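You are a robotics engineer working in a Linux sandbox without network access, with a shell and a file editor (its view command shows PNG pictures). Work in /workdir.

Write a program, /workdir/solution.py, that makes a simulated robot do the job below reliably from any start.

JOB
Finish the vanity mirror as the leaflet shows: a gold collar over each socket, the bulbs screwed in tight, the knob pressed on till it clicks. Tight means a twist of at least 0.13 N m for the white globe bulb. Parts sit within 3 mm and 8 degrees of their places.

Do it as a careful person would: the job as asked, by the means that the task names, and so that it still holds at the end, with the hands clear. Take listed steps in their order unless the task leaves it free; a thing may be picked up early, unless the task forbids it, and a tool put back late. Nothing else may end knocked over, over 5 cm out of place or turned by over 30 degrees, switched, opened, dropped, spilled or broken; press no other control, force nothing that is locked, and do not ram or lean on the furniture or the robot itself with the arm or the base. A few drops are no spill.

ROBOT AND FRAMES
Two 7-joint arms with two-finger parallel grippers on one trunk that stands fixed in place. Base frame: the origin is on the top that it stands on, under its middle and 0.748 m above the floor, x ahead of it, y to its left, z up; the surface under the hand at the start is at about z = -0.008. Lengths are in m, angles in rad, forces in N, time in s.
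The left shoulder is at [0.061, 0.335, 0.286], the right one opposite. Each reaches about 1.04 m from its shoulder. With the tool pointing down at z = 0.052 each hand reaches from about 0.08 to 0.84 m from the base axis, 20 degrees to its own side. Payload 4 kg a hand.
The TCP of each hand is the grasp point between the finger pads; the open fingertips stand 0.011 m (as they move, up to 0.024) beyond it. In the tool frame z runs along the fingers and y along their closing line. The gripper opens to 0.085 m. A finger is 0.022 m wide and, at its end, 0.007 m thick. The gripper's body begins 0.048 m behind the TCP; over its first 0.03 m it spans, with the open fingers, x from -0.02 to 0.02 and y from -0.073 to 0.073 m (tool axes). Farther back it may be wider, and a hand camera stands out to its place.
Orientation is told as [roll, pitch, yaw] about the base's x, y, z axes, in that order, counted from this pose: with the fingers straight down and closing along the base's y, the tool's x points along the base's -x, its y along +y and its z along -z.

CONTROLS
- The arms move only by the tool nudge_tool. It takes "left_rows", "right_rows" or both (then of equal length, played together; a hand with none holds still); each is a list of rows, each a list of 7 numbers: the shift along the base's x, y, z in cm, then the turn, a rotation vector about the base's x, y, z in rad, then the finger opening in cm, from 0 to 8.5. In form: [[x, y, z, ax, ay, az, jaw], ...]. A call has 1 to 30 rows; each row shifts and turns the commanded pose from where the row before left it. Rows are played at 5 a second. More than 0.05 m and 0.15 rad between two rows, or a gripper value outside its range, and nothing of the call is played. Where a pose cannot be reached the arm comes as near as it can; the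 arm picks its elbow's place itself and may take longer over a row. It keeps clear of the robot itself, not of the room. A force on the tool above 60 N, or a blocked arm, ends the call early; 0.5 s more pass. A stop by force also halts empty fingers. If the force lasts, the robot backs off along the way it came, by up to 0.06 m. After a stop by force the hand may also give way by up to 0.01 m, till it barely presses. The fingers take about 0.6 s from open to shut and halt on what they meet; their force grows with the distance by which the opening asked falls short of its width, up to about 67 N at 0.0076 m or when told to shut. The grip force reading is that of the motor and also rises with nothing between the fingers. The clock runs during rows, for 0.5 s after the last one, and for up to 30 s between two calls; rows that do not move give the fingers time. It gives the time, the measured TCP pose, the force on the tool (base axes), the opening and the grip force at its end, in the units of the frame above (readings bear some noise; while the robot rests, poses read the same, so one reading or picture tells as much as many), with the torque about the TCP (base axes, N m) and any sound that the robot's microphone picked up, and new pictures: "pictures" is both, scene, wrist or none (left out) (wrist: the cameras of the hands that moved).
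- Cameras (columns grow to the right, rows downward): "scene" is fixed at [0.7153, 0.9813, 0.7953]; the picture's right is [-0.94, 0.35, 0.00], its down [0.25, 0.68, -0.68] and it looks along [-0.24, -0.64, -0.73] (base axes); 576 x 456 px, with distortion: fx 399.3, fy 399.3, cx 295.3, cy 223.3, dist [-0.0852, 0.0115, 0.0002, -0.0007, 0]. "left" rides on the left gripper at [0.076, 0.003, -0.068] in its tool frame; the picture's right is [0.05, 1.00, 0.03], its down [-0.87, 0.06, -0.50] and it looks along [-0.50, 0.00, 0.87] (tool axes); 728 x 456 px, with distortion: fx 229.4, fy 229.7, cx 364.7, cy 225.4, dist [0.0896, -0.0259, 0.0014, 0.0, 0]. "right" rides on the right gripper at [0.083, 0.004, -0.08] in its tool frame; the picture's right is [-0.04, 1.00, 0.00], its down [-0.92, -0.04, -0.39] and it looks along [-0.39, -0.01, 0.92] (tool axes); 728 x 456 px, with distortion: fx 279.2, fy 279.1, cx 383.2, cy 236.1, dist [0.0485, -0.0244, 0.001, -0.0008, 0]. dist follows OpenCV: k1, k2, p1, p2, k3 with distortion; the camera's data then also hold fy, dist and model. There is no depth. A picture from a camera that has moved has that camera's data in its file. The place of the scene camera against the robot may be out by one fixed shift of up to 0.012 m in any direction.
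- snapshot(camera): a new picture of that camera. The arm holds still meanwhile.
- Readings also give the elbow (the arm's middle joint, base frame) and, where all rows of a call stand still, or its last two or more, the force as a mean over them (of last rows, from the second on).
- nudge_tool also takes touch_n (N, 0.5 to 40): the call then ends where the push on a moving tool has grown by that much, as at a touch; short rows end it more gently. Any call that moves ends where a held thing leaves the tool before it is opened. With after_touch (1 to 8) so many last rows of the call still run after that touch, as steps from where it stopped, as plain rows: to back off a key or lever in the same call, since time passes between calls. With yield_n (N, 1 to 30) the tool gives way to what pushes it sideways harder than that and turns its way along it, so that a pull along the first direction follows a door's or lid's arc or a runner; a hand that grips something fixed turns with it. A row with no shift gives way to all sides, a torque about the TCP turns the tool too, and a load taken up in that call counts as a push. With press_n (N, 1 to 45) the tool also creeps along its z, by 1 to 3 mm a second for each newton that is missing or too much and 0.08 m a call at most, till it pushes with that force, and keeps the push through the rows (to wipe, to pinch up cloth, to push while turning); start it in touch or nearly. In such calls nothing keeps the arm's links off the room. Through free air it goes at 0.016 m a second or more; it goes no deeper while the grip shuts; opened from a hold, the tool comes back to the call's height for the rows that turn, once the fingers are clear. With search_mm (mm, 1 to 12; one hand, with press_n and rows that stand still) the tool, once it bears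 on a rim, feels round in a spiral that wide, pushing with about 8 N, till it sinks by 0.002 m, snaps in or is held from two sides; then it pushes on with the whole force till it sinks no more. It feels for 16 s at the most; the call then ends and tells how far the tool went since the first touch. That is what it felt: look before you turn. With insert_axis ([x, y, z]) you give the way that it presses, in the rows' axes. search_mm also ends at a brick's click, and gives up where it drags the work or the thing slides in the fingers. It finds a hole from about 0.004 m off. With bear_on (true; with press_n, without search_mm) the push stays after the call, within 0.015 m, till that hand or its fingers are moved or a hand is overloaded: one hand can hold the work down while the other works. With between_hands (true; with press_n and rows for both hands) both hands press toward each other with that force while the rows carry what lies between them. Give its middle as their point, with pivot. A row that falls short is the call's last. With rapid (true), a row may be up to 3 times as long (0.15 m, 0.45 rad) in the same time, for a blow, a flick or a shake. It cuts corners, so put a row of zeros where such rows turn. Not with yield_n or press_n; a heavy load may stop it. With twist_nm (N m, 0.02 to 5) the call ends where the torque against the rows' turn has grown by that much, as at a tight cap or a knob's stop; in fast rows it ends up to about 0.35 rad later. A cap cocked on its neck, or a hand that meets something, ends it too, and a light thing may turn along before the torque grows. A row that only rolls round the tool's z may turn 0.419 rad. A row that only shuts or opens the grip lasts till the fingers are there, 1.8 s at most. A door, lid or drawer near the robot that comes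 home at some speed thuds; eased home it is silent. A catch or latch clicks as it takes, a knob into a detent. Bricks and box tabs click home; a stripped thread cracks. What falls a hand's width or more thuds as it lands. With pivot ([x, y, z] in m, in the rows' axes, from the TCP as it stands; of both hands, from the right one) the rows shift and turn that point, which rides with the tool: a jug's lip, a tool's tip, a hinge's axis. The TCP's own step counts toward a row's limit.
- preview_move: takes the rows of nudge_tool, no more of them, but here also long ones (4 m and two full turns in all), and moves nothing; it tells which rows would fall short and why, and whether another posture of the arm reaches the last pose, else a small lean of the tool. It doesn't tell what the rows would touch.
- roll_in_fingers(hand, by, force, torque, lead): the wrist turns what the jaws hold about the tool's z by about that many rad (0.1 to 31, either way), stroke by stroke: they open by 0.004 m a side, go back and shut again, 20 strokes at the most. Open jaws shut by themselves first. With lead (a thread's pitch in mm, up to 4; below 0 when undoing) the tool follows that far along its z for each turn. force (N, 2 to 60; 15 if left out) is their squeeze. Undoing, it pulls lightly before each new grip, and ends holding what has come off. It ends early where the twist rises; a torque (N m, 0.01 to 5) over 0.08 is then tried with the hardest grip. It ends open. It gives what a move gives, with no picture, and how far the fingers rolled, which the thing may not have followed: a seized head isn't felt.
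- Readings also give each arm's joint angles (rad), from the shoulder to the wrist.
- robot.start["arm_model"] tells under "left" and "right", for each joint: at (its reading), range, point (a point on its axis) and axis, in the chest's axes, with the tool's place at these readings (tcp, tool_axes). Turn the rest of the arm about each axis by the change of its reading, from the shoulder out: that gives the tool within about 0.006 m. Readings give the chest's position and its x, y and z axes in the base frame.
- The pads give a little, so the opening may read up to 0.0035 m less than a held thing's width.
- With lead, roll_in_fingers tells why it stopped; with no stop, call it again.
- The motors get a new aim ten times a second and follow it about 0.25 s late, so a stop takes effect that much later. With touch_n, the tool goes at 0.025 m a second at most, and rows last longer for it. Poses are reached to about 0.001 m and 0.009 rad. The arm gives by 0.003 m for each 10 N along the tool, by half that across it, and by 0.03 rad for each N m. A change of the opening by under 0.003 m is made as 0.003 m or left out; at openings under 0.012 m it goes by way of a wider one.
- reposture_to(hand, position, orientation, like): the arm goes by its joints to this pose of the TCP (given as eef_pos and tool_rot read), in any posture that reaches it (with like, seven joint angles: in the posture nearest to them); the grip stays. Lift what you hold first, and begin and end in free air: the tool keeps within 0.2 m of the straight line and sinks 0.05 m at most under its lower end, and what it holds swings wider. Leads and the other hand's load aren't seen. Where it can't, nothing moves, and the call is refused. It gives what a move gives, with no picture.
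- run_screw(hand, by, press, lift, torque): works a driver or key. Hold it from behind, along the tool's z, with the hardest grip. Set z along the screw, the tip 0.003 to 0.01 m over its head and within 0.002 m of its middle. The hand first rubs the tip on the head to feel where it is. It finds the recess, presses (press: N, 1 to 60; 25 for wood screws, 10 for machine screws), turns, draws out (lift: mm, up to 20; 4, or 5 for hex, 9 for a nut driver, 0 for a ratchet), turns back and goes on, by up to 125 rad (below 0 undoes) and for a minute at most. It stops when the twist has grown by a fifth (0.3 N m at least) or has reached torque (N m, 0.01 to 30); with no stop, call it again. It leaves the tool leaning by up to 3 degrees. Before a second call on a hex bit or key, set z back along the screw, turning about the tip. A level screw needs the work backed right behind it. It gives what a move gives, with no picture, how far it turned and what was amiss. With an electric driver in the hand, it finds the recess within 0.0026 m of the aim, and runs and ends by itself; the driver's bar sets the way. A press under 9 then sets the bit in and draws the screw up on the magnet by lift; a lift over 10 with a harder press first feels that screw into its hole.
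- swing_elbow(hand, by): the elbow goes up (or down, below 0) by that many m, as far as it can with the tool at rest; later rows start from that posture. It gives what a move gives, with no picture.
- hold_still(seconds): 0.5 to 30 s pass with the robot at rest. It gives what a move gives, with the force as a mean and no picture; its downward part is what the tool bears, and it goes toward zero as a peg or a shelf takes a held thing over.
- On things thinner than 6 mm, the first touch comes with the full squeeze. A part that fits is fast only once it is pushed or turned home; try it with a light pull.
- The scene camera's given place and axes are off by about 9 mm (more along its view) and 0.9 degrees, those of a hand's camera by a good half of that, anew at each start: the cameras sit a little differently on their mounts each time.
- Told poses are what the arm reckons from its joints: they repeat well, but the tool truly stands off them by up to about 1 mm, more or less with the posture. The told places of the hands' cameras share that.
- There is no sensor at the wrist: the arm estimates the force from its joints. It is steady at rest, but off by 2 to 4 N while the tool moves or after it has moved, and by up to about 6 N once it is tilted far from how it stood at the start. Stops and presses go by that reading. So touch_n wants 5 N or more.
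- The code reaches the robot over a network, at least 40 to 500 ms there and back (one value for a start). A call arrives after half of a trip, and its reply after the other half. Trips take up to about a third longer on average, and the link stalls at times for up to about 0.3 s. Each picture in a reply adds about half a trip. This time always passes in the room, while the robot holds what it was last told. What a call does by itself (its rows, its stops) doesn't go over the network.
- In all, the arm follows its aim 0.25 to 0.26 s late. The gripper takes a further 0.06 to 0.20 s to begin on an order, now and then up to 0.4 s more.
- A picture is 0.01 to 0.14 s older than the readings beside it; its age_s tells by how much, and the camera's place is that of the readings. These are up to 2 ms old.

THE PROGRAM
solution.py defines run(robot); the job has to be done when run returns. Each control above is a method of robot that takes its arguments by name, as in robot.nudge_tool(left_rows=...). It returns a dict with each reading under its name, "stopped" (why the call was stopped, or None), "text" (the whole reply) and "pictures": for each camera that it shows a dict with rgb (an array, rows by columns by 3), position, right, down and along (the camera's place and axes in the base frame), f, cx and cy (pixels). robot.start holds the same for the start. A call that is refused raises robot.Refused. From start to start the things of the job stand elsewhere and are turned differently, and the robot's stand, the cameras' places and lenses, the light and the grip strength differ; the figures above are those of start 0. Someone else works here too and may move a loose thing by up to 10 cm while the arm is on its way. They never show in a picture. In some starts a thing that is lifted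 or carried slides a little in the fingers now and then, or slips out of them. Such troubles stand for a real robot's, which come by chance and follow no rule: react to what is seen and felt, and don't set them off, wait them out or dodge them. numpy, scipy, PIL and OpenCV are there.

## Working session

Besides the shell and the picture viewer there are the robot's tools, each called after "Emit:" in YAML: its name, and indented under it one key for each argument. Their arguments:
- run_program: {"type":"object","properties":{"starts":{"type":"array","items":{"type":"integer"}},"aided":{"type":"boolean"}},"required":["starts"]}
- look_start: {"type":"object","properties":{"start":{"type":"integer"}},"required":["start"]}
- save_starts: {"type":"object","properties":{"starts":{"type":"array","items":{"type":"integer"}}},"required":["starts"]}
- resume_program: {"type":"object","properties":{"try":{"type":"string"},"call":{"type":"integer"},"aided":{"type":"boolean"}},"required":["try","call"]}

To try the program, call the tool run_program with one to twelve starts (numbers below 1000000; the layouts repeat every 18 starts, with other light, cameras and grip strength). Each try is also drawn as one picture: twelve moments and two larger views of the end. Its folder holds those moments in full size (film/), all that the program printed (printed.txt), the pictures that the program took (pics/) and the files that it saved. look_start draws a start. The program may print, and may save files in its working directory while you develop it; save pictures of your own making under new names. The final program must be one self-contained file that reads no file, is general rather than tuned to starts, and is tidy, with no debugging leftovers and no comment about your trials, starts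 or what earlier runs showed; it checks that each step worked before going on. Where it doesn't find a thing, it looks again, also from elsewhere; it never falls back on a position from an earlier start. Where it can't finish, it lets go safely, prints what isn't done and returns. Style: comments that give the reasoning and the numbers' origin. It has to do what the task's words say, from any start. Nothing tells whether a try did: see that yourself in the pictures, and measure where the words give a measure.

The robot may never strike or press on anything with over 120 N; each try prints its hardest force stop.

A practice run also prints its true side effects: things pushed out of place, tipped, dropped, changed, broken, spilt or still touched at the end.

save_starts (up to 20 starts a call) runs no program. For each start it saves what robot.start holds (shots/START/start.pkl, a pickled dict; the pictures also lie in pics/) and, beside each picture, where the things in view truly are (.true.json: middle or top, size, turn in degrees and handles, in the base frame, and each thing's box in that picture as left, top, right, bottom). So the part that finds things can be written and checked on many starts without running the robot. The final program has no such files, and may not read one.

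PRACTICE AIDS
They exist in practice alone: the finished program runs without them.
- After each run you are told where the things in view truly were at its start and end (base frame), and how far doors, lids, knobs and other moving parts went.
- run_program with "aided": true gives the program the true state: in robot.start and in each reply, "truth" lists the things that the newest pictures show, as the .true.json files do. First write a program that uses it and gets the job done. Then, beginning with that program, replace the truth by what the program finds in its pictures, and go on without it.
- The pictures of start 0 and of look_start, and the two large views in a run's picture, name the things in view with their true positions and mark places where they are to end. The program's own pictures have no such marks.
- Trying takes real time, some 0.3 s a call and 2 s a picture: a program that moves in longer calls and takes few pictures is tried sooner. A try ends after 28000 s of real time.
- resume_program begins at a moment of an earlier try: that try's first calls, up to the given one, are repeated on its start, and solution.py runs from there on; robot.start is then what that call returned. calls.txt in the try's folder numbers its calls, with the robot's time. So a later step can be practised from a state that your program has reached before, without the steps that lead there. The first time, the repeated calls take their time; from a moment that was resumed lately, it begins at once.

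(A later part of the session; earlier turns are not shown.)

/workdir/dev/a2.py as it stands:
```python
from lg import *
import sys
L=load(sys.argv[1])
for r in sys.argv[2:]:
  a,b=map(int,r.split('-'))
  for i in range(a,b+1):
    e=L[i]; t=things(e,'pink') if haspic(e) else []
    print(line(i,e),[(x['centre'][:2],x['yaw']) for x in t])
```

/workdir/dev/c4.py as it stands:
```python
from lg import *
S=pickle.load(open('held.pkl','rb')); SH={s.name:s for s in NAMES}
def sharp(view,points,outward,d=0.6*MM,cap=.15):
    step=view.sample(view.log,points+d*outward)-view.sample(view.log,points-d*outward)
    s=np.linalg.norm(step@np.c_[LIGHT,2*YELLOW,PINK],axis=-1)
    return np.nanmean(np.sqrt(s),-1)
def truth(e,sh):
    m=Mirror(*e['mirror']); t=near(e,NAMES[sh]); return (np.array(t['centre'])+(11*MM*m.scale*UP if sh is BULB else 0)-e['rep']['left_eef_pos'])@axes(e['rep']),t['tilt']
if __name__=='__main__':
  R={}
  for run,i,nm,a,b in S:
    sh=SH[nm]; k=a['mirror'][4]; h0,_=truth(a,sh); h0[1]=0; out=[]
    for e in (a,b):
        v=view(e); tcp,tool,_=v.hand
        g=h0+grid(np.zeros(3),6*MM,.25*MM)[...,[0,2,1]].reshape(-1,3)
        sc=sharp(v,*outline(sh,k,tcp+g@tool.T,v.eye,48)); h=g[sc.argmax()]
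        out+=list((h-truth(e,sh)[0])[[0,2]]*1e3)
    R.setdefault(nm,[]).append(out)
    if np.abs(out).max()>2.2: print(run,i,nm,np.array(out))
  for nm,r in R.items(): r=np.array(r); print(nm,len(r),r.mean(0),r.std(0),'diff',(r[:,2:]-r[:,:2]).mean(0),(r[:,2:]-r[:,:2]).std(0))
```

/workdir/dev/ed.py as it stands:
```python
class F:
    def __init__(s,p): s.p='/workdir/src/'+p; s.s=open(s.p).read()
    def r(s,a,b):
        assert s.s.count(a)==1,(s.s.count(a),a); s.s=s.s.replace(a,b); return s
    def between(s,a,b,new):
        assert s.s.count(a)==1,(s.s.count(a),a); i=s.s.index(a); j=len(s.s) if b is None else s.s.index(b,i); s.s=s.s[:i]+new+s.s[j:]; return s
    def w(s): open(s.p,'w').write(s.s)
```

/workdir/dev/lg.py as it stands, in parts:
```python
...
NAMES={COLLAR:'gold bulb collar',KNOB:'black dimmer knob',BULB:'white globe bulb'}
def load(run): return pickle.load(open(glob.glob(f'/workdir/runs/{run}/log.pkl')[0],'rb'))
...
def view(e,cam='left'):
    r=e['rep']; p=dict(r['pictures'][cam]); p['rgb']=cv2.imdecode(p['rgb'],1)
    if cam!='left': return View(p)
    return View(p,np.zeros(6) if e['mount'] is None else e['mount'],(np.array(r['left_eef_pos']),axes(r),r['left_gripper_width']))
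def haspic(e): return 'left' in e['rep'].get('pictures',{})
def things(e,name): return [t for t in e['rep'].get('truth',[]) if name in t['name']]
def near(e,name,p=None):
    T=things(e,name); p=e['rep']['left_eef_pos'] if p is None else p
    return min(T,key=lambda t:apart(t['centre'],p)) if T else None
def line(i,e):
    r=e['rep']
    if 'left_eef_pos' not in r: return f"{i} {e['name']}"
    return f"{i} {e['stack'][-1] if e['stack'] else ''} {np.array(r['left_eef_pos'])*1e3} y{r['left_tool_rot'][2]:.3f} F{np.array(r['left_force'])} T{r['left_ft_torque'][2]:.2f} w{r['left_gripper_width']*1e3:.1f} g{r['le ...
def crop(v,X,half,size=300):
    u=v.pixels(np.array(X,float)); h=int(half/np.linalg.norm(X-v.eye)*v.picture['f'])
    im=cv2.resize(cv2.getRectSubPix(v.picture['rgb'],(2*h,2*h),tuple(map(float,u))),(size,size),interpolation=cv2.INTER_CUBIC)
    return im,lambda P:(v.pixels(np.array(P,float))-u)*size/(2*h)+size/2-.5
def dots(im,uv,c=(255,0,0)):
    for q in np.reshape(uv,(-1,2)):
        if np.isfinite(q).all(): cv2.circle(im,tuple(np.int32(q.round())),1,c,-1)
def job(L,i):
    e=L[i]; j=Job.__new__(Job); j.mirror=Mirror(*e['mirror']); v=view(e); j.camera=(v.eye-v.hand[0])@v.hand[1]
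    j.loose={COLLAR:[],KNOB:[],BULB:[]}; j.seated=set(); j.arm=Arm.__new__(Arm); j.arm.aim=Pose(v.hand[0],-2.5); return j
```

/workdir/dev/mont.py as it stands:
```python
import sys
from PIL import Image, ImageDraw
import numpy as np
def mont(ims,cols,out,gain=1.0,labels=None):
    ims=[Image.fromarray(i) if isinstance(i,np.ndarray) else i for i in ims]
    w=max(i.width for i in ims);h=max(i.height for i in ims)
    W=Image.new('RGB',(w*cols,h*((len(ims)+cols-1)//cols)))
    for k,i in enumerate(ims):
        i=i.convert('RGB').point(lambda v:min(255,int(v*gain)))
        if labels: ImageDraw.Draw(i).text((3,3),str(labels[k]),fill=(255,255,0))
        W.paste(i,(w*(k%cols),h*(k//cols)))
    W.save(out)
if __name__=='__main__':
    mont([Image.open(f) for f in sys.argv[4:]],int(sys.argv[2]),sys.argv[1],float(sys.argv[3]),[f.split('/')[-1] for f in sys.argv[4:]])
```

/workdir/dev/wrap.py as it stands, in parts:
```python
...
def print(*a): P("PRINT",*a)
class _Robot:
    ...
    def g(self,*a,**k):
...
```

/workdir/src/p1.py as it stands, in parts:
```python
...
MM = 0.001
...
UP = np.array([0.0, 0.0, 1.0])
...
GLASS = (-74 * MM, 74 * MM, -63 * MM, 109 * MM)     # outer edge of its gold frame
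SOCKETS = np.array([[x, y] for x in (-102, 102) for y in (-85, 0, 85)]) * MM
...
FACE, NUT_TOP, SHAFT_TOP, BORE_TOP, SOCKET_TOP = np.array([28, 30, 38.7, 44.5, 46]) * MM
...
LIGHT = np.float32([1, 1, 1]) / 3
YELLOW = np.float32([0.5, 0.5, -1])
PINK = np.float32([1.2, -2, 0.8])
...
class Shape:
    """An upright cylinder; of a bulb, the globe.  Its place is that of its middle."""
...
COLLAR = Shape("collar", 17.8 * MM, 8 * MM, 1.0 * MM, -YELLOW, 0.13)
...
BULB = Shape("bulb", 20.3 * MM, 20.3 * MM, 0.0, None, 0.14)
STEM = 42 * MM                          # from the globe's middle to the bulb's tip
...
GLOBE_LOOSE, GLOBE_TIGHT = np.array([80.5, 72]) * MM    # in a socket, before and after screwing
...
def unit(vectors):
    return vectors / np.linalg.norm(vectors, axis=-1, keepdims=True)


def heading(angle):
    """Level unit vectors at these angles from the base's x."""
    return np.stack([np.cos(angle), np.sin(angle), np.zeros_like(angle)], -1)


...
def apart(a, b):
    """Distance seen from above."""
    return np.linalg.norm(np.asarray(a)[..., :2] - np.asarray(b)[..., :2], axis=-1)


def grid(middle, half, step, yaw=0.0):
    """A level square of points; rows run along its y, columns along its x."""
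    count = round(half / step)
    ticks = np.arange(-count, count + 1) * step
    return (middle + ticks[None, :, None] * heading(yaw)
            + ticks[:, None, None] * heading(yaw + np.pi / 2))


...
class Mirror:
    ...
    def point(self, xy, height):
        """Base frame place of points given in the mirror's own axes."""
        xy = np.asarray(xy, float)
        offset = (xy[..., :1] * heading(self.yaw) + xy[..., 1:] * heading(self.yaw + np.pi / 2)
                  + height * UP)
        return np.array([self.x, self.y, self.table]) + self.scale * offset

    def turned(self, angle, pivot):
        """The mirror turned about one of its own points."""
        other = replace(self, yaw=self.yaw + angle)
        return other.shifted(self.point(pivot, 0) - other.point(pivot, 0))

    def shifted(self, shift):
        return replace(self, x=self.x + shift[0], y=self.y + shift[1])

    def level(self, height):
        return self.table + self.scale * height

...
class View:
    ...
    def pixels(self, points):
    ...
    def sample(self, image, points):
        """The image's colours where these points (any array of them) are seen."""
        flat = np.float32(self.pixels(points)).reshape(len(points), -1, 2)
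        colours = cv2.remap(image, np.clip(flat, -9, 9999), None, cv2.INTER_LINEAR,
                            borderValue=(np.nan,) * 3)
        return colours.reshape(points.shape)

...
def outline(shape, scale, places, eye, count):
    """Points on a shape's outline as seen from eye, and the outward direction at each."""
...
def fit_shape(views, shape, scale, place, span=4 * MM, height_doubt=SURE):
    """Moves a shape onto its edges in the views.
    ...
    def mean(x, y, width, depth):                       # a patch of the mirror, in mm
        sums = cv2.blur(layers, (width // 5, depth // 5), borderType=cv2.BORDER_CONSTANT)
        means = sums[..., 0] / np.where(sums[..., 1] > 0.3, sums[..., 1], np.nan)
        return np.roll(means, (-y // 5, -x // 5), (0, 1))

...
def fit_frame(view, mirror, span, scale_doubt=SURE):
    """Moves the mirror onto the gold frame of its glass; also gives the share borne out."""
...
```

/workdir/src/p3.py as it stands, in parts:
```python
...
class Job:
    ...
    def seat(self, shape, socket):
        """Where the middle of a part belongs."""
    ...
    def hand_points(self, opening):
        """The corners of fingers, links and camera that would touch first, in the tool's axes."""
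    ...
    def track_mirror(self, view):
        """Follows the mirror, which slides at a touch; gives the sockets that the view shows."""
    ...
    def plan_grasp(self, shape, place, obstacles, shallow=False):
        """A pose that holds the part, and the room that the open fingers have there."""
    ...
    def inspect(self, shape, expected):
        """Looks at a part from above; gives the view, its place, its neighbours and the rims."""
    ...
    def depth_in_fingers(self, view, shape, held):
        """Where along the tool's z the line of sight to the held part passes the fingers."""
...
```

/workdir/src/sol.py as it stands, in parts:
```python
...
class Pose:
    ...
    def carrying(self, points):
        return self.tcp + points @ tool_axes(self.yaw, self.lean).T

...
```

View /workdir/v/c5.png

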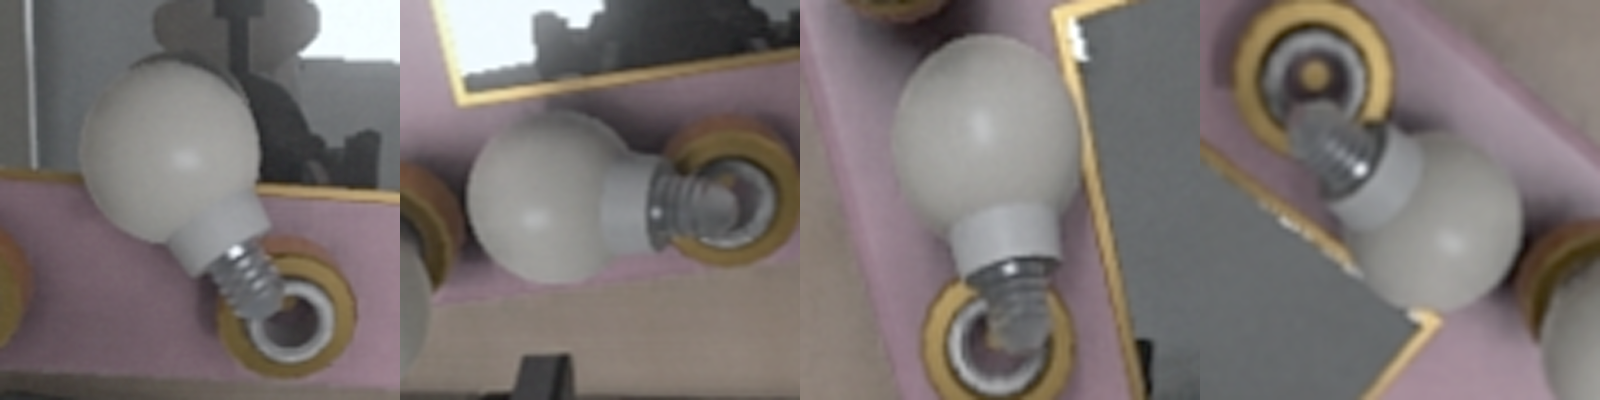

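```bash
cd /workdir/dev && cat > c6.py <<'E'
from c4 import *
R=[];ims=[]
for run,i,nm,a,b in S:
    if nm!='bulb': continue
    sh=BULB; k=a['mirror'][4]; h,tilt=truth(b,sh); h[1]=0
    if tilt>20: continue
    v=view(b); tcp,tool,_=v.hand
    globe,share=fit_shape([v],BULB,k,tcp+tool@h,3*MM)
    yaw=b['rep']['left_tool_rot'][2]
    dirs=unit(grid(-UP,.25,.01,yaw).reshape(-1,3)); ends=globe+37*MM*k*dirs
    pts,out=outline(BULB,k*6.7/20.3,ends,v.eye,24)
    hid=np.linalg.norm(np.cross(unit(pts-v.eye),globe-v.eye),axis=-1)<BULB.radius*k+1.5*MM
    hid|=(out*dirs[:,None]).sum(-1)<-.1
    d=.7*MM; step=v.sample(v.log,pts+d*out)-v.sample(v.log,pts-d*out)
    s=np.sqrt(np.linalg.norm(step@np.c_[LIGHT,2*YELLOW,PINK],axis=-1))
    sc=np.nansum(np.where(hid,0,s),-1)/np.maximum((~hid).sum(-1),10)
    n=sc.argmax(); dd=dirs[n]; p,r=np.degrees(dd@heading(yaw)),np.degrees(dd@heading(yaw+np.pi/2))
    R.append((tilt,p,r,sc[n],sc[len(sc)//2],np.median(sc),b['rep']['left_tool_rot'][1]))
    if tilt>1 or abs(r)>1.5 or abs(p)>3:
        print(run[1:3],run[-3:],i,np.round(R[-1],2).tolist())
        im,pr=crop(v,globe-30*MM*UP,.025,160); im=np.uint8(255*(im/255)**.6); dots(im,pr(pts[n][~hid[n]])); ims.append(im)
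R=np.array(R); u=R[R[:,0]==0]; np.set_printoptions(precision=2); print(len(u),np.percentile(u,[2,16,50,84,98],axis=0))
ims=ims[:40]; ims+=[ims[0]*0]*(-len(ims)%10); cv2.imwrite('../v/c6.png',np.vstack([np.hstack(ims[i:i+10]) for i in range(0,len(ims),10)])[...,::-1])
E
python3 c6.py | tail -45
cat > c7.py <<'E'
from lg import *
R=[]
for d in sorted(glob.glob('/workdir/runs/017*')):
    run=d.split('/')[-1]; L=load(run); last=-99
    for i,e in enumerate(L):
        if e['stack'][-2:]==['creep_home','turn_in'] and haspic(e) and i>last+25:
            last=i; j=job(L,i); j.turned=np.zeros(6); v=view(e); tcp,tool,_=v.hand
            s=int(apart(j.mirror.point(SOCKETS,0),tcp).argmin()); j.seated={(COLLAR,n) for n in range(6)}|{(BULB,n) for n in range(s+1)}
            j.mirror=j.mirror.shifted([.003,.003]); sh=fit_frame(v,j.mirror,8*MM)[1]
            f=j.track_mirror(v); c,cs=fit_shape([v],COLLAR,j.mirror.scale,j.seat(COLLAR,s))
            R.append([*((j.seat(COLLAR,s)-tcp)@tool*1e3)[:2],*((c-tcp)@tool*1e3)[:2],sh,cs,len(f)])
R=np.array(R); np.set_printoptions(precision=2); print(len(R),np.percentile(R,[0,5,16,50,84,95,100],axis=0))
E
python3 c7.py
```

```text
16 108 347 [0.0, -13.71, 9.32, 0.39, 0.37, 0.16, 0.0]
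16 109 92 [0.0, 0.57, 1.72, 0.46, 0.45, 0.26, -0.0]
16 109 164 [0.0, 0.57, -1.72, 0.44, 0.43, 0.19, -0.0]
16 109 219 [0.0, -13.9, -0.56, 0.47, 0.24, 0.13, 0.05]
16 109 278 [0.0, -13.9, 0.56, 0.46, 0.37, 0.17, 0.0]
16 109 328 [0.0, -13.59, 11.96, 0.41, 0.27, 0.17, -0.0]
16 110 100 [1.0, 0.57, 1.72, 0.58, 0.45, 0.24, -0.0]
16 110 243 [4.0, 1.14, -4.0, 0.58, 0.3, 0.18, -0.0]
16 110 320 [0.0, -12.84, 0.56, 0.55, 0.4, 0.17, 0.05]
16 112 103 [0.0, -12.99, -13.53, 0.52, 0.34, 0.27, 0.0]
16 112 253 [0.0, -13.37, 1.11, 0.46, 0.37, 0.26, 0.0]
16 112 306 [0.0, -13.89, 1.67, 0.55, 0.24, 0.14, 0.05]
16 112 359 [0.0, -13.87, -3.33, 0.55, 0.32, 0.23, -0.0]
16 114 271 [0.0, -13.89, -1.11, 0.48, 0.4, 0.22, -0.0]
16 114 447 [0.0, -6.63, 13.8, 0.55, 0.5, 0.37, -0.09]
17 110 232 [5.0, 6.66, -12.76, 0.5, 0.34, 0.23, -0.05]
17 110 290 [4.0, 0.57, 3.43, 0.58, 0.35, 0.18, 0.0]
17 110 450 [3.0, 1.14, -2.86, 0.6, 0.33, 0.23, -0.2]
17 113 173 [6.0, -12.72, -7.75, 0.5, 0.27, 0.24, 0.0]
17 113 196 [3.0, -13.69, -9.86, 0.49, 0.29, 0.22, -0.0]
17 113 259 [0.0, -12.28, -3.91, 0.48, 0.35, 0.22, 0.0]
17 113 374 [8.0, 1.14, 7.38, 0.48, 0.18, 0.14, -0.0]
17 116 168 [0.0, -11.76, 2.8, 0.47, 0.42, 0.21, -0.0]
17 116 292 [4.0, -0.57, -5.7, 0.59, 0.31, 0.24, 0.0]
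17 116 340 [0.0, -12.21, 7.22, 0.48, 0.36, 0.31, 0.0]
17 117 126 [4.0, -12.12, -9.92, 0.52, 0.31, 0.24, 0.0]
17 117 216 [0.0, -13.89, -2.22, 0.49, 0.39, 0.22, -0.0]
17 117 272 [0.0, -13.87, -3.33, 0.54, 0.39, 0.2, 0.0]
17 117 383 [7.0, -0.0, -6.26, 0.44, 0.19, 0.19, 0.0]
17 117 449 [0.0, -8.48, 3.96, 0.47, 0.32, 0.18, 0.05]
17 119 111 [1.0, 0.57, 1.72, 0.51, 0.46, 0.21, -0.0]
17 119 327 [1.0, 1.15, 1.72, 0.45, 0.38, 0.18, 0.05]
17 119 375 [2.0, 0.57, 2.29, 0.48, 0.41, 0.18, 0.0]
17 120 279 [2.0, -1.15, 1.72, 0.49, 0.44, 0.24, 0.0]
17 120 355 [0.0, -13.9, -0.0, 0.37, 0.28, 0.16, 0.15]
17 121 212 [0.0, -13.83, -5.53, 0.43, 0.26, 0.2, -0.0]
17 121 284 [0.0, -13.89, -2.22, 0.43, 0.32, 0.21, -0.0]
17 121 353 [0.0, 0.57, -1.72, 0.56, 0.51, 0.21, -0.05]
17 121 476 [1.0, -2.29, -1.72, 0.4, 0.39, 0.21, 0.01]
17 121 500 [1.0, -7.94, 1.13, 0.39, 0.39, 0.22, 0.01]
117 [[  0.   -13.9  -10.6    0.4    0.25   0.16  -0.2 ]
 [  0.   -13.32  -0.81   0.46   0.36   0.18  -0.  ]
 [  0.     0.57   0.     0.53   0.49   0.2    0.  ]
 [  0.     1.72   0.57   0.62   0.57   0.24   0.  ]
 [  0.     2.29   8.65   0.68   0.65   0.3    0.05]]
72 [[-5.34 -1.6  -5.94 -1.98  0.38  0.5   0.  ]
 [-1.41 -1.21 -1.74 -1.4   0.4   0.58  0.  ]
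 [-0.72 -0.93 -1.44 -1.13  0.43  0.62  0.  ]
 [-0.17 -0.12 -0.43 -0.44  0.54  0.71  1.  ]
 [ 0.63  0.65  0.71  0.29  0.65  0.81  1.  ]
 [ 1.24  1.11  1.22  0.83  0.67  0.86  1.  ]
 [ 2.73  3.15  3.14  3.19  0.72  0.94  1.  ]]
```

View /workdir/v/c6.png

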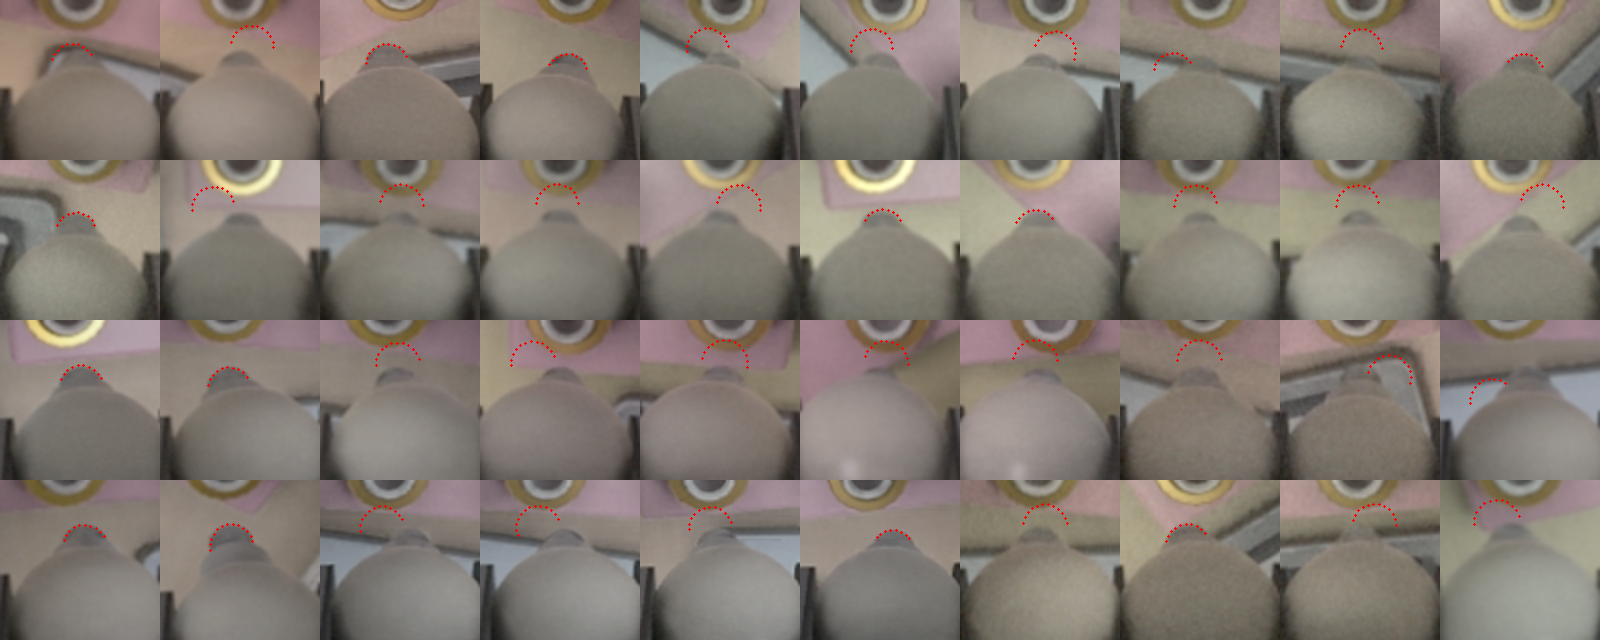

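```bash
cd /workdir/dev && cat > c6.py <<'E'
from c4 import *
END=Shape('x',6.5*MM,6.5*MM,0,None,0)
def find_tilt(view,scale,globe,yaw):
    tilts=np.arange(-.24,.241,.01)
    lengths=STEM-6.5*MM+np.arange(-2,4.1,.5)[:,None,None]*MM
    down=np.sin(tilts)[:,None]*heading(yaw+np.pi/2)-np.cos(tilts)[:,None]*UP
    ends=globe+scale*lengths*down
    sight=unit(ends-view.eye); across=unit(np.cross(sight,down)); ahead=np.cross(across,sight)
    a=np.radians(np.linspace(-70,70,15))[:,None,None,None]
    out=np.cos(a)*ahead+np.sin(a)*across
    step=view.sample(view.log,ends+(6.5*scale+1)*MM*out)-view.sample(view.log,ends+(6.5*scale-1)*MM*out)
    s=np.linalg.norm(np.maximum(step@np.c_[LIGHT,2*YELLOW,PINK],0),axis=-1)
    sc=np.sort(s,0)[1:8].mean(0); n=np.unravel_index(np.nanargmax(sc),sc.shape); m=sc.max(0)
    return tilts[n[1]],sc[n],m[24],m[abs(tilts-tilts[n[1]])>.08].max(),n[0]/2-2,(ends+6.5*scale*MM*out)[:,n[0],n[1]]
R=[];ims=[];D={}
for run,i,nm,a,b in S:
    sh=SH[nm]; k=a['mirror'][4]; h,tilt=truth(b,sh); h0=truth(a,sh)[0]*[1,0,1]
    if tilt>20: continue
    j=job([a],0); d0,d1=j.depth_in_fingers(view(a),sh,h0),j.depth_in_fingers(view(b),sh,h0)
    if abs(h-h0)[[0,2]].max()<1.1*MM and tilt==0: D.setdefault(nm,[]).append([d1-d0,d1-h0[2],d0-h0[2]])
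    if nm!='bulb': continue
    v=view(b); tcp,tool,_=v.hand
    globe,share=fit_shape([v],BULB,k,tcp+tool@(h*[1,0,1]),3*MM)
    t,*x,pts=find_tilt(v,k,globe,b['rep']['left_tool_rot'][2]); r=np.degrees(t)
    R.append((tilt,r,*x,((globe-tcp)@tool)[1]*1e3))
    if tilt>1 or abs(r)>2:
        print(run[1:3],run[-3:],i,np.round(R[-1],2).tolist())
        im,pr=crop(v,globe-30*MM*UP,.025,160); im=np.uint8(255*(im/255)**.6); dots(im,pr(pts)); ims.append(im)
R=np.array(R); u=R[R[:,0]==0]; np.set_printoptions(precision=2); print(len(u),np.percentile(u,[2,16,50,84,98],axis=0))
for n,d in D.items(): print(n,len(d),*np.percentile(d,[0,3,16,50,84,97],axis=0).T*1e3)
ims=ims[:40]; ims+=[ims[0]*0]*(-len(ims)%10); cv2.imwrite('../v/c6.png',np.vstack([np.hstack(ims[i:i+10]) for i in range(0,len(ims),10)])[...,::-1])
E
python3 c6.py | tail -40
```

```text
14 rt5 234 [0.0, -9.17, 0.32, 0.15, 0.26, 4.0, -0.47]
15 100 454 [4.0, -6.3, 0.36, 0.07, 0.16, 1.5, 1.25]
15 102 307 [4.0, 2.86, 0.42, 0.13, 0.11, 1.0, -0.52]
16 107 332 [0.0, -8.59, 0.18, 0.17, 0.18, 2.5, -0.03]
16 107 444 [3.0, -1.15, 0.26, 0.22, 0.13, 0.5, 0.18]
16 110 243 [4.0, -4.01, 0.4, 0.1, 0.08, 1.0, -0.68]
17 110 232 [5.0, -13.75, 0.19, 0.11, 0.16, 0.0, -0.5]
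17 110 290 [4.0, 2.86, 0.36, 0.13, 0.11, 1.5, 0.29]
17 110 450 [3.0, -2.86, 0.42, 0.15, 0.12, 0.5, -0.62]
17 113 173 [6.0, 6.3, 0.21, 0.06, 0.12, 1.5, -0.0]
17 113 196 [3.0, 3.44, 0.22, 0.1, 0.09, 1.5, -0.11]
17 113 374 [8.0, 8.02, 0.42, 0.03, 0.12, 0.5, -0.58]
17 115 168 [0.0, 5.16, 0.19, 0.14, 0.15, 1.5, -0.71]
17 116 292 [4.0, -5.73, 0.38, 0.04, 0.1, 3.0, 0.41]
17 116 340 [0.0, 13.75, 0.19, 0.17, 0.18, 4.0, 0.2]
17 117 126 [4.0, -4.01, 0.27, 0.11, 0.1, 1.0, 0.45]
17 117 383 [7.0, -6.3, 0.3, 0.04, 0.09, 0.0, 0.1]
17 119 375 [2.0, 2.29, 0.25, 0.16, 0.09, 2.0, -1.9]
17 120 279 [2.0, 7.45, 0.21, 0.16, 0.19, 4.0, -0.68]
17 121 476 [1.0, -2.86, 0.06, 0.04, 0.06, 4.0, -0.46]
17 121 500 [1.0, -4.01, 0.06, 0.03, 0.04, 4.0, 0.04]
117 [[ 0.   -1.72  0.15  0.14  0.06 -0.5  -1.09]
 [ 0.   -0.57  0.25  0.23  0.09  0.5  -0.67]
 [ 0.    0.    0.35  0.34  0.12  1.   -0.27]
 [ 0.    0.57  0.45  0.45  0.15  1.5   0.49]
 [ 0.    1.15  0.55  0.55  0.21  3.68  1.09]]
collar 122 [-1.88 -0.7  -0.49 -0.01  0.64  4.53] [-2.49 -2.   -1.07 -0.19  0.93  4.36] [-2.21 -1.95 -0.98 -0.25  0.39  0.9 ]
knob 20 [-2.13 -1.14 -0.32 -0.07  0.09  2.14] [-1.56 -1.46 -0.56 -0.02  0.69  2.51] [-1.82 -1.39 -0.43 -0.03  0.78  2.18]
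bulb 107 [-4.03 -1.58 -0.61 -0.23  0.29  0.88] [-3.07 -2.54 -1.43 -0.61  0.08  0.74] [-2.82 -1.9  -1.19 -0.36  0.29  0.71]
```

```bash
cd /workdir/dev && cat > c8.py <<'E'
from lg import *
ims=[]
for run,i,p in (('017_start118',64,(752,586,3)),('017_start118',73,None),('017_start118',92,None),('017_start110',45,(723,647,11))):
    L=load(run); j=job(L,i); m=j.mirror; j.look_at=lambda *x:view(L[i]); j.arm.opening=2*COLLAR.radius*m.scale+7*MM
    p=np.array(near(L[i+1],'bulb collar')['centre'])
    v,pl,nb,walls=j.inspect(COLLAR,p); g,room=j.plan_grasp(COLLAR,pl,np.vstack([nb,walls])); g2,r2=j.plan_grasp(COLLAR,pl,nb)
    print(run,i,p*1e3,'room %.1f, without walls %.1f'%(room*1e3,r2*1e3),(apart(walls,pl)-1)*1e3)
    im,pr=crop(v,pl,.09,400); im=np.uint8(255*(im/255)**.7)
    for w in walls:
        d=unit((w[:3]-pl)*[1,1,0]); dots(im,pr(w[:3]-d+np.linspace(-.04,.04,30)[:,None]*np.cross(d,UP)))
    dots(im,pr(g.carrying(j.hand_points(j.arm.opening)[:56])),(0,0,255)); ims.append(im)
cv2.imwrite('../v/c8.png',np.hstack(ims)[...,::-1])
E
python3 c8.py; grep -E "^ ?(16[5-9]|17[0-8]|36[0-3]) " ../runs/017_start106/dbg.txt | cut -c1-130 | grep -v '!'; grep -E "^ ?(16[01]) " ../runs/017_start115/dbg.txt | cut -c1-130;  python3 a2.py 017_start106 166-176 | grep "(\["
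```

```text
017_start118 64 [752. 586.   3.] room -1.8, without walls 5.0 [21.]
017_start118 73 [748. 547.   3.] room -4.0, without walls 5.0 [18.2 28. ]
017_start118 92 [732. 609.   3.] room -2.6, without walls 5.0 [18.2]
017_start110 45 [723. 647.  11.] room 3.4, without walls 5.0 [32. 23.]
167       mirror_followed 0 0.25 -> False t=420
168       mirror_followed 0 0.25 -> True t=421
171       tighten 0 -> True t=424
174     screw_in 0 [566.7 563.8  68.8] -> 15.91 t=428
175      note 0.3125 0.001774 -> None t=430
176      note 0.4375 0.002402 -> None t=436
177      note 0.25 0.002373 -> None t=440
178      note 0.25 0.0009159 -> None t=444
178 SETBACK ['finish', 'attempt', 'fit', 'check_seated'] the collar does not sit right
178 PRINT Setback: the collar does not sit right.
178    put_back -> None t=444
361     screw_in 3 [431.5 434.4  68.8] -> 16.17 t=856
362      note 1.0 0.0003802 -> None t=858
362     check_seated collar 4 -> [485.6 376.1  26.7] t=858
362      next_part bulb -> [621.8 504.   38. ] t=858
363 SETBACK ['finish', 'attempt', 'fit', 'pick', 'inspect'] the bulb is not where it was seen
363 PRINT Setback: the bulb is not where it was seen.
363    put_back -> None t=860
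160      note 1.0 0.0005767 -> None t=421
160     check_seated collar 1 -> [602.1 566.5  24.9] t=421
160      next_part bulb -> [1005.9  132.3   36.2] t=421
161 SETBACK ['finish', 'attempt', 'fit', 'pick', 'inspect'] the bulb is not where it was seen
161 PRINT Setback: the bulb is not where it was seen.
161    put_back -> None t=426
166 turn_in [566.7 564.6  74.3] y2.581 F[-5.7 -0.8 20.3] T0.35 w37.6 g70   [([0.552, 0.44], -137.0)]
167 turn_in [566.4 564.3  74.4] y2.583 F[-1.2  0.4  2.3] T0.17 w37.6 g70 STOP  [([0.552, 0.44], -136.0)]
173 screw_in [566.7 564.4 124. ] y2.548 F[0.3 1.6 0.1] T0.08 w48.5 g0   [([0.552, 0.44], -137.0)]
174 travel [565.4 523.5 141.3] y2.527 F[ 0.4 -0.6  0.2] T0.03 w48.5 g0   [([0.552, 0.44], -137.0)]
175 travel [642.9 460.5 141.1] y-0.904 F[ 0.6  0.9 -1. ] T0.05 w48.5 g0   [([0.552, 0.44], -137.0)]
176 travel [561.9 475.8 141.3] y-2.806 F[ 0.9 -0.1  0.7] T0.17 w48.5 g0   [([0.552, 0.44], -137.0)]
```

View /workdir/v/c8.png

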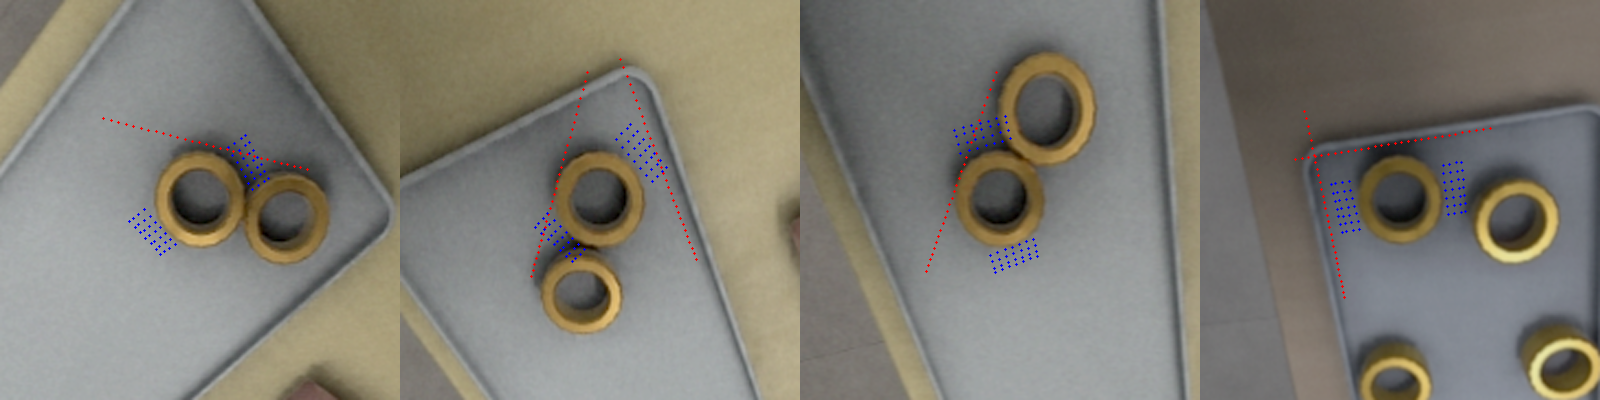

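```bash
cd /workdir/dev && cat > c9.py <<'E'
# things that moved while not in the hand
from lg import *
for pat in sys.argv[1:]:
 for d in sorted(glob.glob(f'/workdir/runs/{pat}*')):
    run=d.split('/')[-1]; L=load(run); known={}; out=[]
    for i,e in enumerate(L):
        if not haspic(e) or 'truth' not in e['rep']: continue
        tcp=np.array(e['rep']['left_eef_pos'])
        for t in e['rep']['truth']:
            if not any(n in t['name'] for n in('collar','globe','knob','vanity mirror','tray')): continue
            K=known.setdefault(t['name'],[]); c=np.array(t['centre'])
            if i>9 and K and apart(np.array(K),c).min()>.014 and np.linalg.norm(c-tcp)>.035: out.append(f"{i}:{e['stack'][3:5]} {t['name'].split()[-1]}{c*1e3}t{t['tilt']}")
            K.append(c)
    if out: print(run,*out[:4],sep='\n    ')
E
python3 c9.py 015 016 017 | cut -c1-120
```

```text
015_start100
    11:['travel'] collar[657. 695.   3.]t0
016_start107
    89:[] knob[465. 507.  28.]t0
016_start110
    68:[] collar[469. 392.  35.]t0
016_start111
    19:[] collar[562. 606.  27.]t0
017_start106
    11:['pick', 'travel'] collar[717. 611.   4.]t0
017_start113
    19:['check_seated'] collar[609. 579.  27.]t0
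    69:['check_seated'] collar[583. 320.  27.]t0
    179:['check_seated'] bulb[660. 484.  43.]t110
    243:['screw_in', 'creep_home'] bulb[654. 465.  43.]t111
017_start115
    69:['check_seated'] collar[559. 364.  24.]t0
    160:['pick', 'inspect'] leaflet[839. 289. 113.]t0
017_start116
    59:['pick', 'travel'] collar[680. 642.   7.]t0
017_start117
    69:['check_seated'] collar[431. 434.  37.]t0
017_start118
    31:['pick', 'travel'] collar[752. 586.   3.]t0
    51:['look_at', 'travel'] collar[748. 549.   3.]t0
    70:['look_at', 'travel'] collar[738. 587.   3.]t0
    89:['look_at', 'travel'] collar[735. 573.   3.]t0
017_start120
    71:['pick', 'travel'] knob[604. 703.   8.]t0
```

```bash
cd /workdir/dev && python3 - <<'E'
from lg import *
L=load('017_start106'); last=None
for i,e in enumerate(L[:195]):
    if haspic(e) and e['mirror']:
        m=Mirror(*e['mirror']); s=m.point(SOCKETS[1],0); t=near(e,'bulb collar',s)
        if t and t['centre']!=last and (last is None or apart(last,t['centre'])>.004) and i>25: print(i,e['stack'][3:],t['centre'],t['tilt']); last=t['centre']
ims=[crop(view(L[i]),Mirror(*L[i]['mirror']).point(SOCKETS[1],.036),.06,300)[0] for i in (32,36,174,175)]
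cv2.imwrite('../v/c8.png',np.hstack(ims)[...,::-1])
print(*[line(i,L[i]) for i in range(32,37)],sep='\n')
E
grep -E "^ ?(3[5-7]) " ../runs/017_start106/dbg.txt | cut -c1-130 | grep -v '!'
```

```text
26 ['check_seated'] [0.566, 0.564, 0.027] 0
32 ['put_on', 'line_up', 'travel'] [0.624, 0.509, 0.09] 0
36 ['check_seated'] [0.621, 0.505, 0.027] 0
187 ['put_on', 'line_up', 'travel'] [0.626, 0.51, 0.089] 0
191 ['check_seated'] [0.623, 0.506, 0.027] 0
32 travel [624.3 509.5 105.7] y0.876 F[-1.2  2.4  0.6] T0.12 w33.7 g68  
33 feel_in [620.7 505.   68.3] y0.868 F[ 0.3  0.4 -0.2] T0.15 w33.7 g69  
34 feel_in [621.2 505.   42.5] y0.868 F[0.7 0.1 0.6] T0.08 w33.7 g69 STOP 
35 let_go [621.1 505.   42.4] y0.868 F[-0.6 -0.4 -0.8] T0.09 w42.2 g0  
36 check_seated [620.9 505.2  92.2] y0.876 F[-1.4  0.6  0.8] T0.13 w42.2 g0  
35      feel_in collar [621.6 505.   43.4] y-5.41 l0.00 0.01705 -> -0.0009142 t=120
36      let_go -> None t=121
36     put_on collar 1 [-0.4  0.  16.7] -> None t=121
37      note 0.9792 0.0008864 -> None t=123
37     check_seated collar 1 -> [621.4 504.5  26.7] t=123
37      next_part collar -> [705.6 651.8   3.7] t=123
```

View /workdir/v/c8.png

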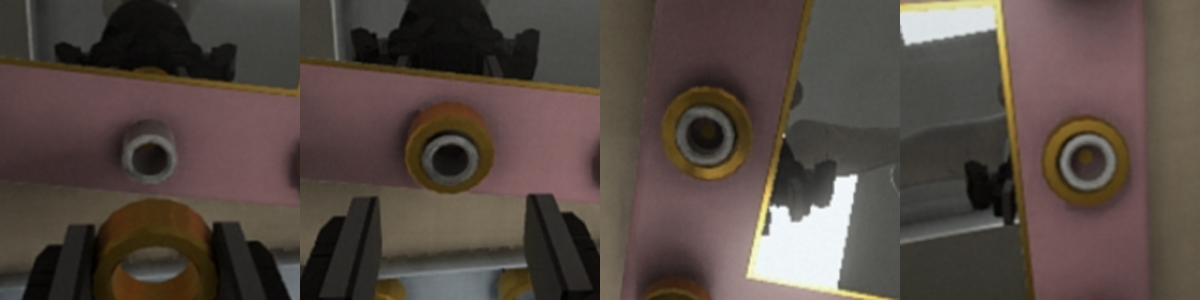

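```bash
cd /workdir/dev && cat > d1.py <<'E'
from lg import *
L=load('017_start106'); ims=[]
for i in (165,167):
    e=L[i]
    if not haspic(e): continue
    v=view(e); m=Mirror(*e['mirror']); im=v.picture['rgb'].copy(); r=[]
    for a in np.arange(0,.29,.04):
        f,s=fit_frame(v,m.turned(-a,SOCKETS[0]),5*MM); r.append((s,f)); print('%.3f/%.2f'%(m.yaw-f.yaw,s),end=' ')
    print()
    l,rr,lo,hi=GLASS; c=np.array([[l,lo],[rr,lo],[rr,hi],[l,hi],[l,lo]]); fr=np.vstack([a+np.linspace(.06,.94,24)[:,None]*(b-a) for a,b in zip(c,c[1:])])
    dots(im,v.pixels(max(r,key=lambda x:x[0])[1].point(fr,FACE))); ims.append(im)
cv2.imwrite('../v/c8.png',np.hstack(ims)[...,::-1])
E
python3 d1.py
```

```text
-0.000/0.43 -0.000/0.43 0.127/0.25 0.172/0.36 0.133/0.33 0.225/0.36 0.274/0.35 0.250/0.48 
```

View /workdir/v/c8.png

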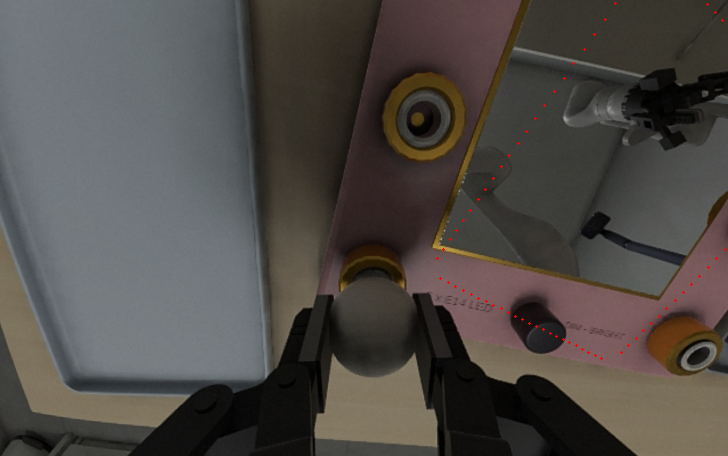

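```bash
cd /workdir/dev && cat > ed2.py <<'E'
from ed import F
f=F('p1.py')
f.r("""        if colour is None:
            slope = slope / (colours[:, 5:-5] + 6)
""","""        level = colours[:, 5:-5] + 6
        if colour is None:
            slope = slope / level
""")
f.r("""            strength = slope @ colour
""","""            strength = slope @ colour / (level[:, [count - 5]] @ LIGHT)
""")
f.r("found = (peak > 0) & (peak > before)","found = (peak > GRAIN) & (peak > before)")
f.r("""PINK = np.float32([1.2, -2, 0.8])
""","""PINK = np.float32([1.2, -2, 0.8])
GRAIN = 0.01
""")
f.w()
E
python3 ed2.py; cd ..; ./mk.sh dev; cd dev; cat > d2.py <<'E'
from lg import *
import sol
TH=(0,.01,.015,.02,.03); R={}
def add(k,f):
    r=[]
    for t in TH: sol.GRAIN=t; r.append(f())
    R.setdefault(k,[]).append(r)
def near_share(v,sh,k,p,span,lim):
    q,s=fit_shape([v],sh,k,p,span); return s*(apart(p,q)<lim)
for d in sorted(glob.glob('/workdir/runs/01[567]*')):
    run=d.split('/')[-1]; L=load(run); n=0
    for i,e in enumerate(L):
        if not haspic(e) or not e['mirror']: continue
        m=Mirror(*e['mirror']); k=m.scale; st=e['stack']; tm=things(e,'pink vanity')
        if tm and (apart(tm[0]['centre'],[m.x,m.y])>.004): continue
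        if st[-1]=='turn_in':
            n+=1
            if n%4: continue
            v=view(e); s=int(apart(m.point(SOCKETS,0),v.hand[0]).argmin())
            add('frame',lambda:fit_frame(v,m,5*MM)[1]); add('frame-',lambda:fit_frame(v,m.turned(-.25,SOCKETS[s]),5*MM)[1])
        elif st[-1]=='check_seated' or st[-2:]==['pick','travel']:
            v=view(e); tcp=v.hand[0]
            sh,t=min(((sh,near(e,nm)) for sh,nm in NAMES.items() if near(e,nm)),key=lambda x:np.linalg.norm(x[1]['centre']-tcp))
            if t['tilt'] or apart(t['centre'],tcp)>.012: continue
            p=np.array(t['centre'])+(sh is BULB)*11*MM*k*UP; nm=st[-1][:5]+sh.name
            add(nm,lambda:near_share(v,sh,k,p,4*MM,3*MM)); add(nm+'-',lambda:near_share(v,sh,k,p+v.hand[1]@[.03,0,0]*[1,1,0],4*MM,3*MM))
        elif 'line_up' in st and e['rep']['left_gripper_width']/k>.0368:
            v=view(e); s=int(apart(m.point(SOCKETS,0),v.hand[0]).argmin())
            if s not in(2,5): add('nobulb',lambda:near_share(v,BULB,k,m.point(SOCKETS[s+1],GLOBE_LOOSE),4*MM,3*MM))
        elif st[-3:]==['check_seated','look_at','travel'] and run[-3:]!='113':
            v=view(e); s=int(apart(m.point(SOCKETS,0),v.hand[0]+v.hand[1]@[.046,0,0]).argmin()); add('nobulb above',lambda:near_share(v,BULB,k,m.point(SOCKETS[s],GLOBE_LOOSE),4*MM,3*MM))
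np.set_printoptions(precision=2)
for k,r in sorted(R.items()): print(k,len(r),*np.percentile(r,[100,95] if k[-1]=='-' or k[:2]=='no' else [0,5,50],axis=0))
E
python3 d2.py
```

```text
1188 src/sol.py
checkbulb 128 [0.67 0.62 0.33 0.   0.  ] [0.73 0.73 0.55 0.4  0.17] [0.85 0.83 0.79 0.67 0.42]
checkbulb- 128 [0.62 0.35 0.31 0.29 0.23] [0.56 0.31 0.25 0.23 0.18]
checkcollar 142 [0.52 0.52 0.52 0.17 0.  ] [0.81 0.73 0.6  0.29 0.  ] [0.94 0.93 0.85 0.71 0.16]
checkcollar- 142 [0.65 0.19 0.19 0.17 0.15] [0.58 0.15 0.12 0.12 0.08]
checkknob 23 [0.85 0.85 0.85 0.85 0.75] [0.86 0.86 0.86 0.86 0.83] [0.96 0.96 0.96 0.96 0.92]
checkknob- 23 [0.62 0.38 0.27 0.21 0.06] [0.56 0.33 0.21 0.18 0.04]
frame 190 [0.3  0.26 0.24 0.24 0.18] [0.34 0.34 0.34 0.34 0.34] [0.47 0.46 0.46 0.46 0.46]
frame- 190 [0.48 0.14 0.1  0.23 0.23] [0.43 0.1  0.06 0.05 0.04]
nobulb 145 [0.58 0.44 0.33 0.38 0.31] [0.5  0.33 0.29 0.25 0.22]
nobulb above 53 [0.56 0.4  0.42 0.4  0.35] [0.51 0.38 0.36 0.35 0.3 ]
travebulb 167 [0.62 0.62 0.5  0.4  0.27] [0.74 0.74 0.65 0.52 0.33] [0.9  0.9  0.85 0.73 0.48]
travebulb- 167 [0.6  0.38 0.35 0.29 0.23] [0.56 0.31 0.24 0.2  0.2 ]
travecollar 151 [0.65 0.65 0.65 0.65 0.04] [0.79 0.77 0.77 0.74 0.21] [0.96 0.96 0.96 0.94 0.67]
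travecollar- 151 [0.71 0.17 0.17 0.15 0.15] [0.6  0.15 0.1  0.1  0.08]
traveknob 26 [0.79 0.75 0.71 0.71 0.69] [0.79 0.77 0.76 0.75 0.73] [1.   1.   1.   0.99 0.96]
traveknob- 26 [0.56 0.17 0.17 0.15 0.  ] [0.56 0.16 0.12 0.05 0.  ]
```

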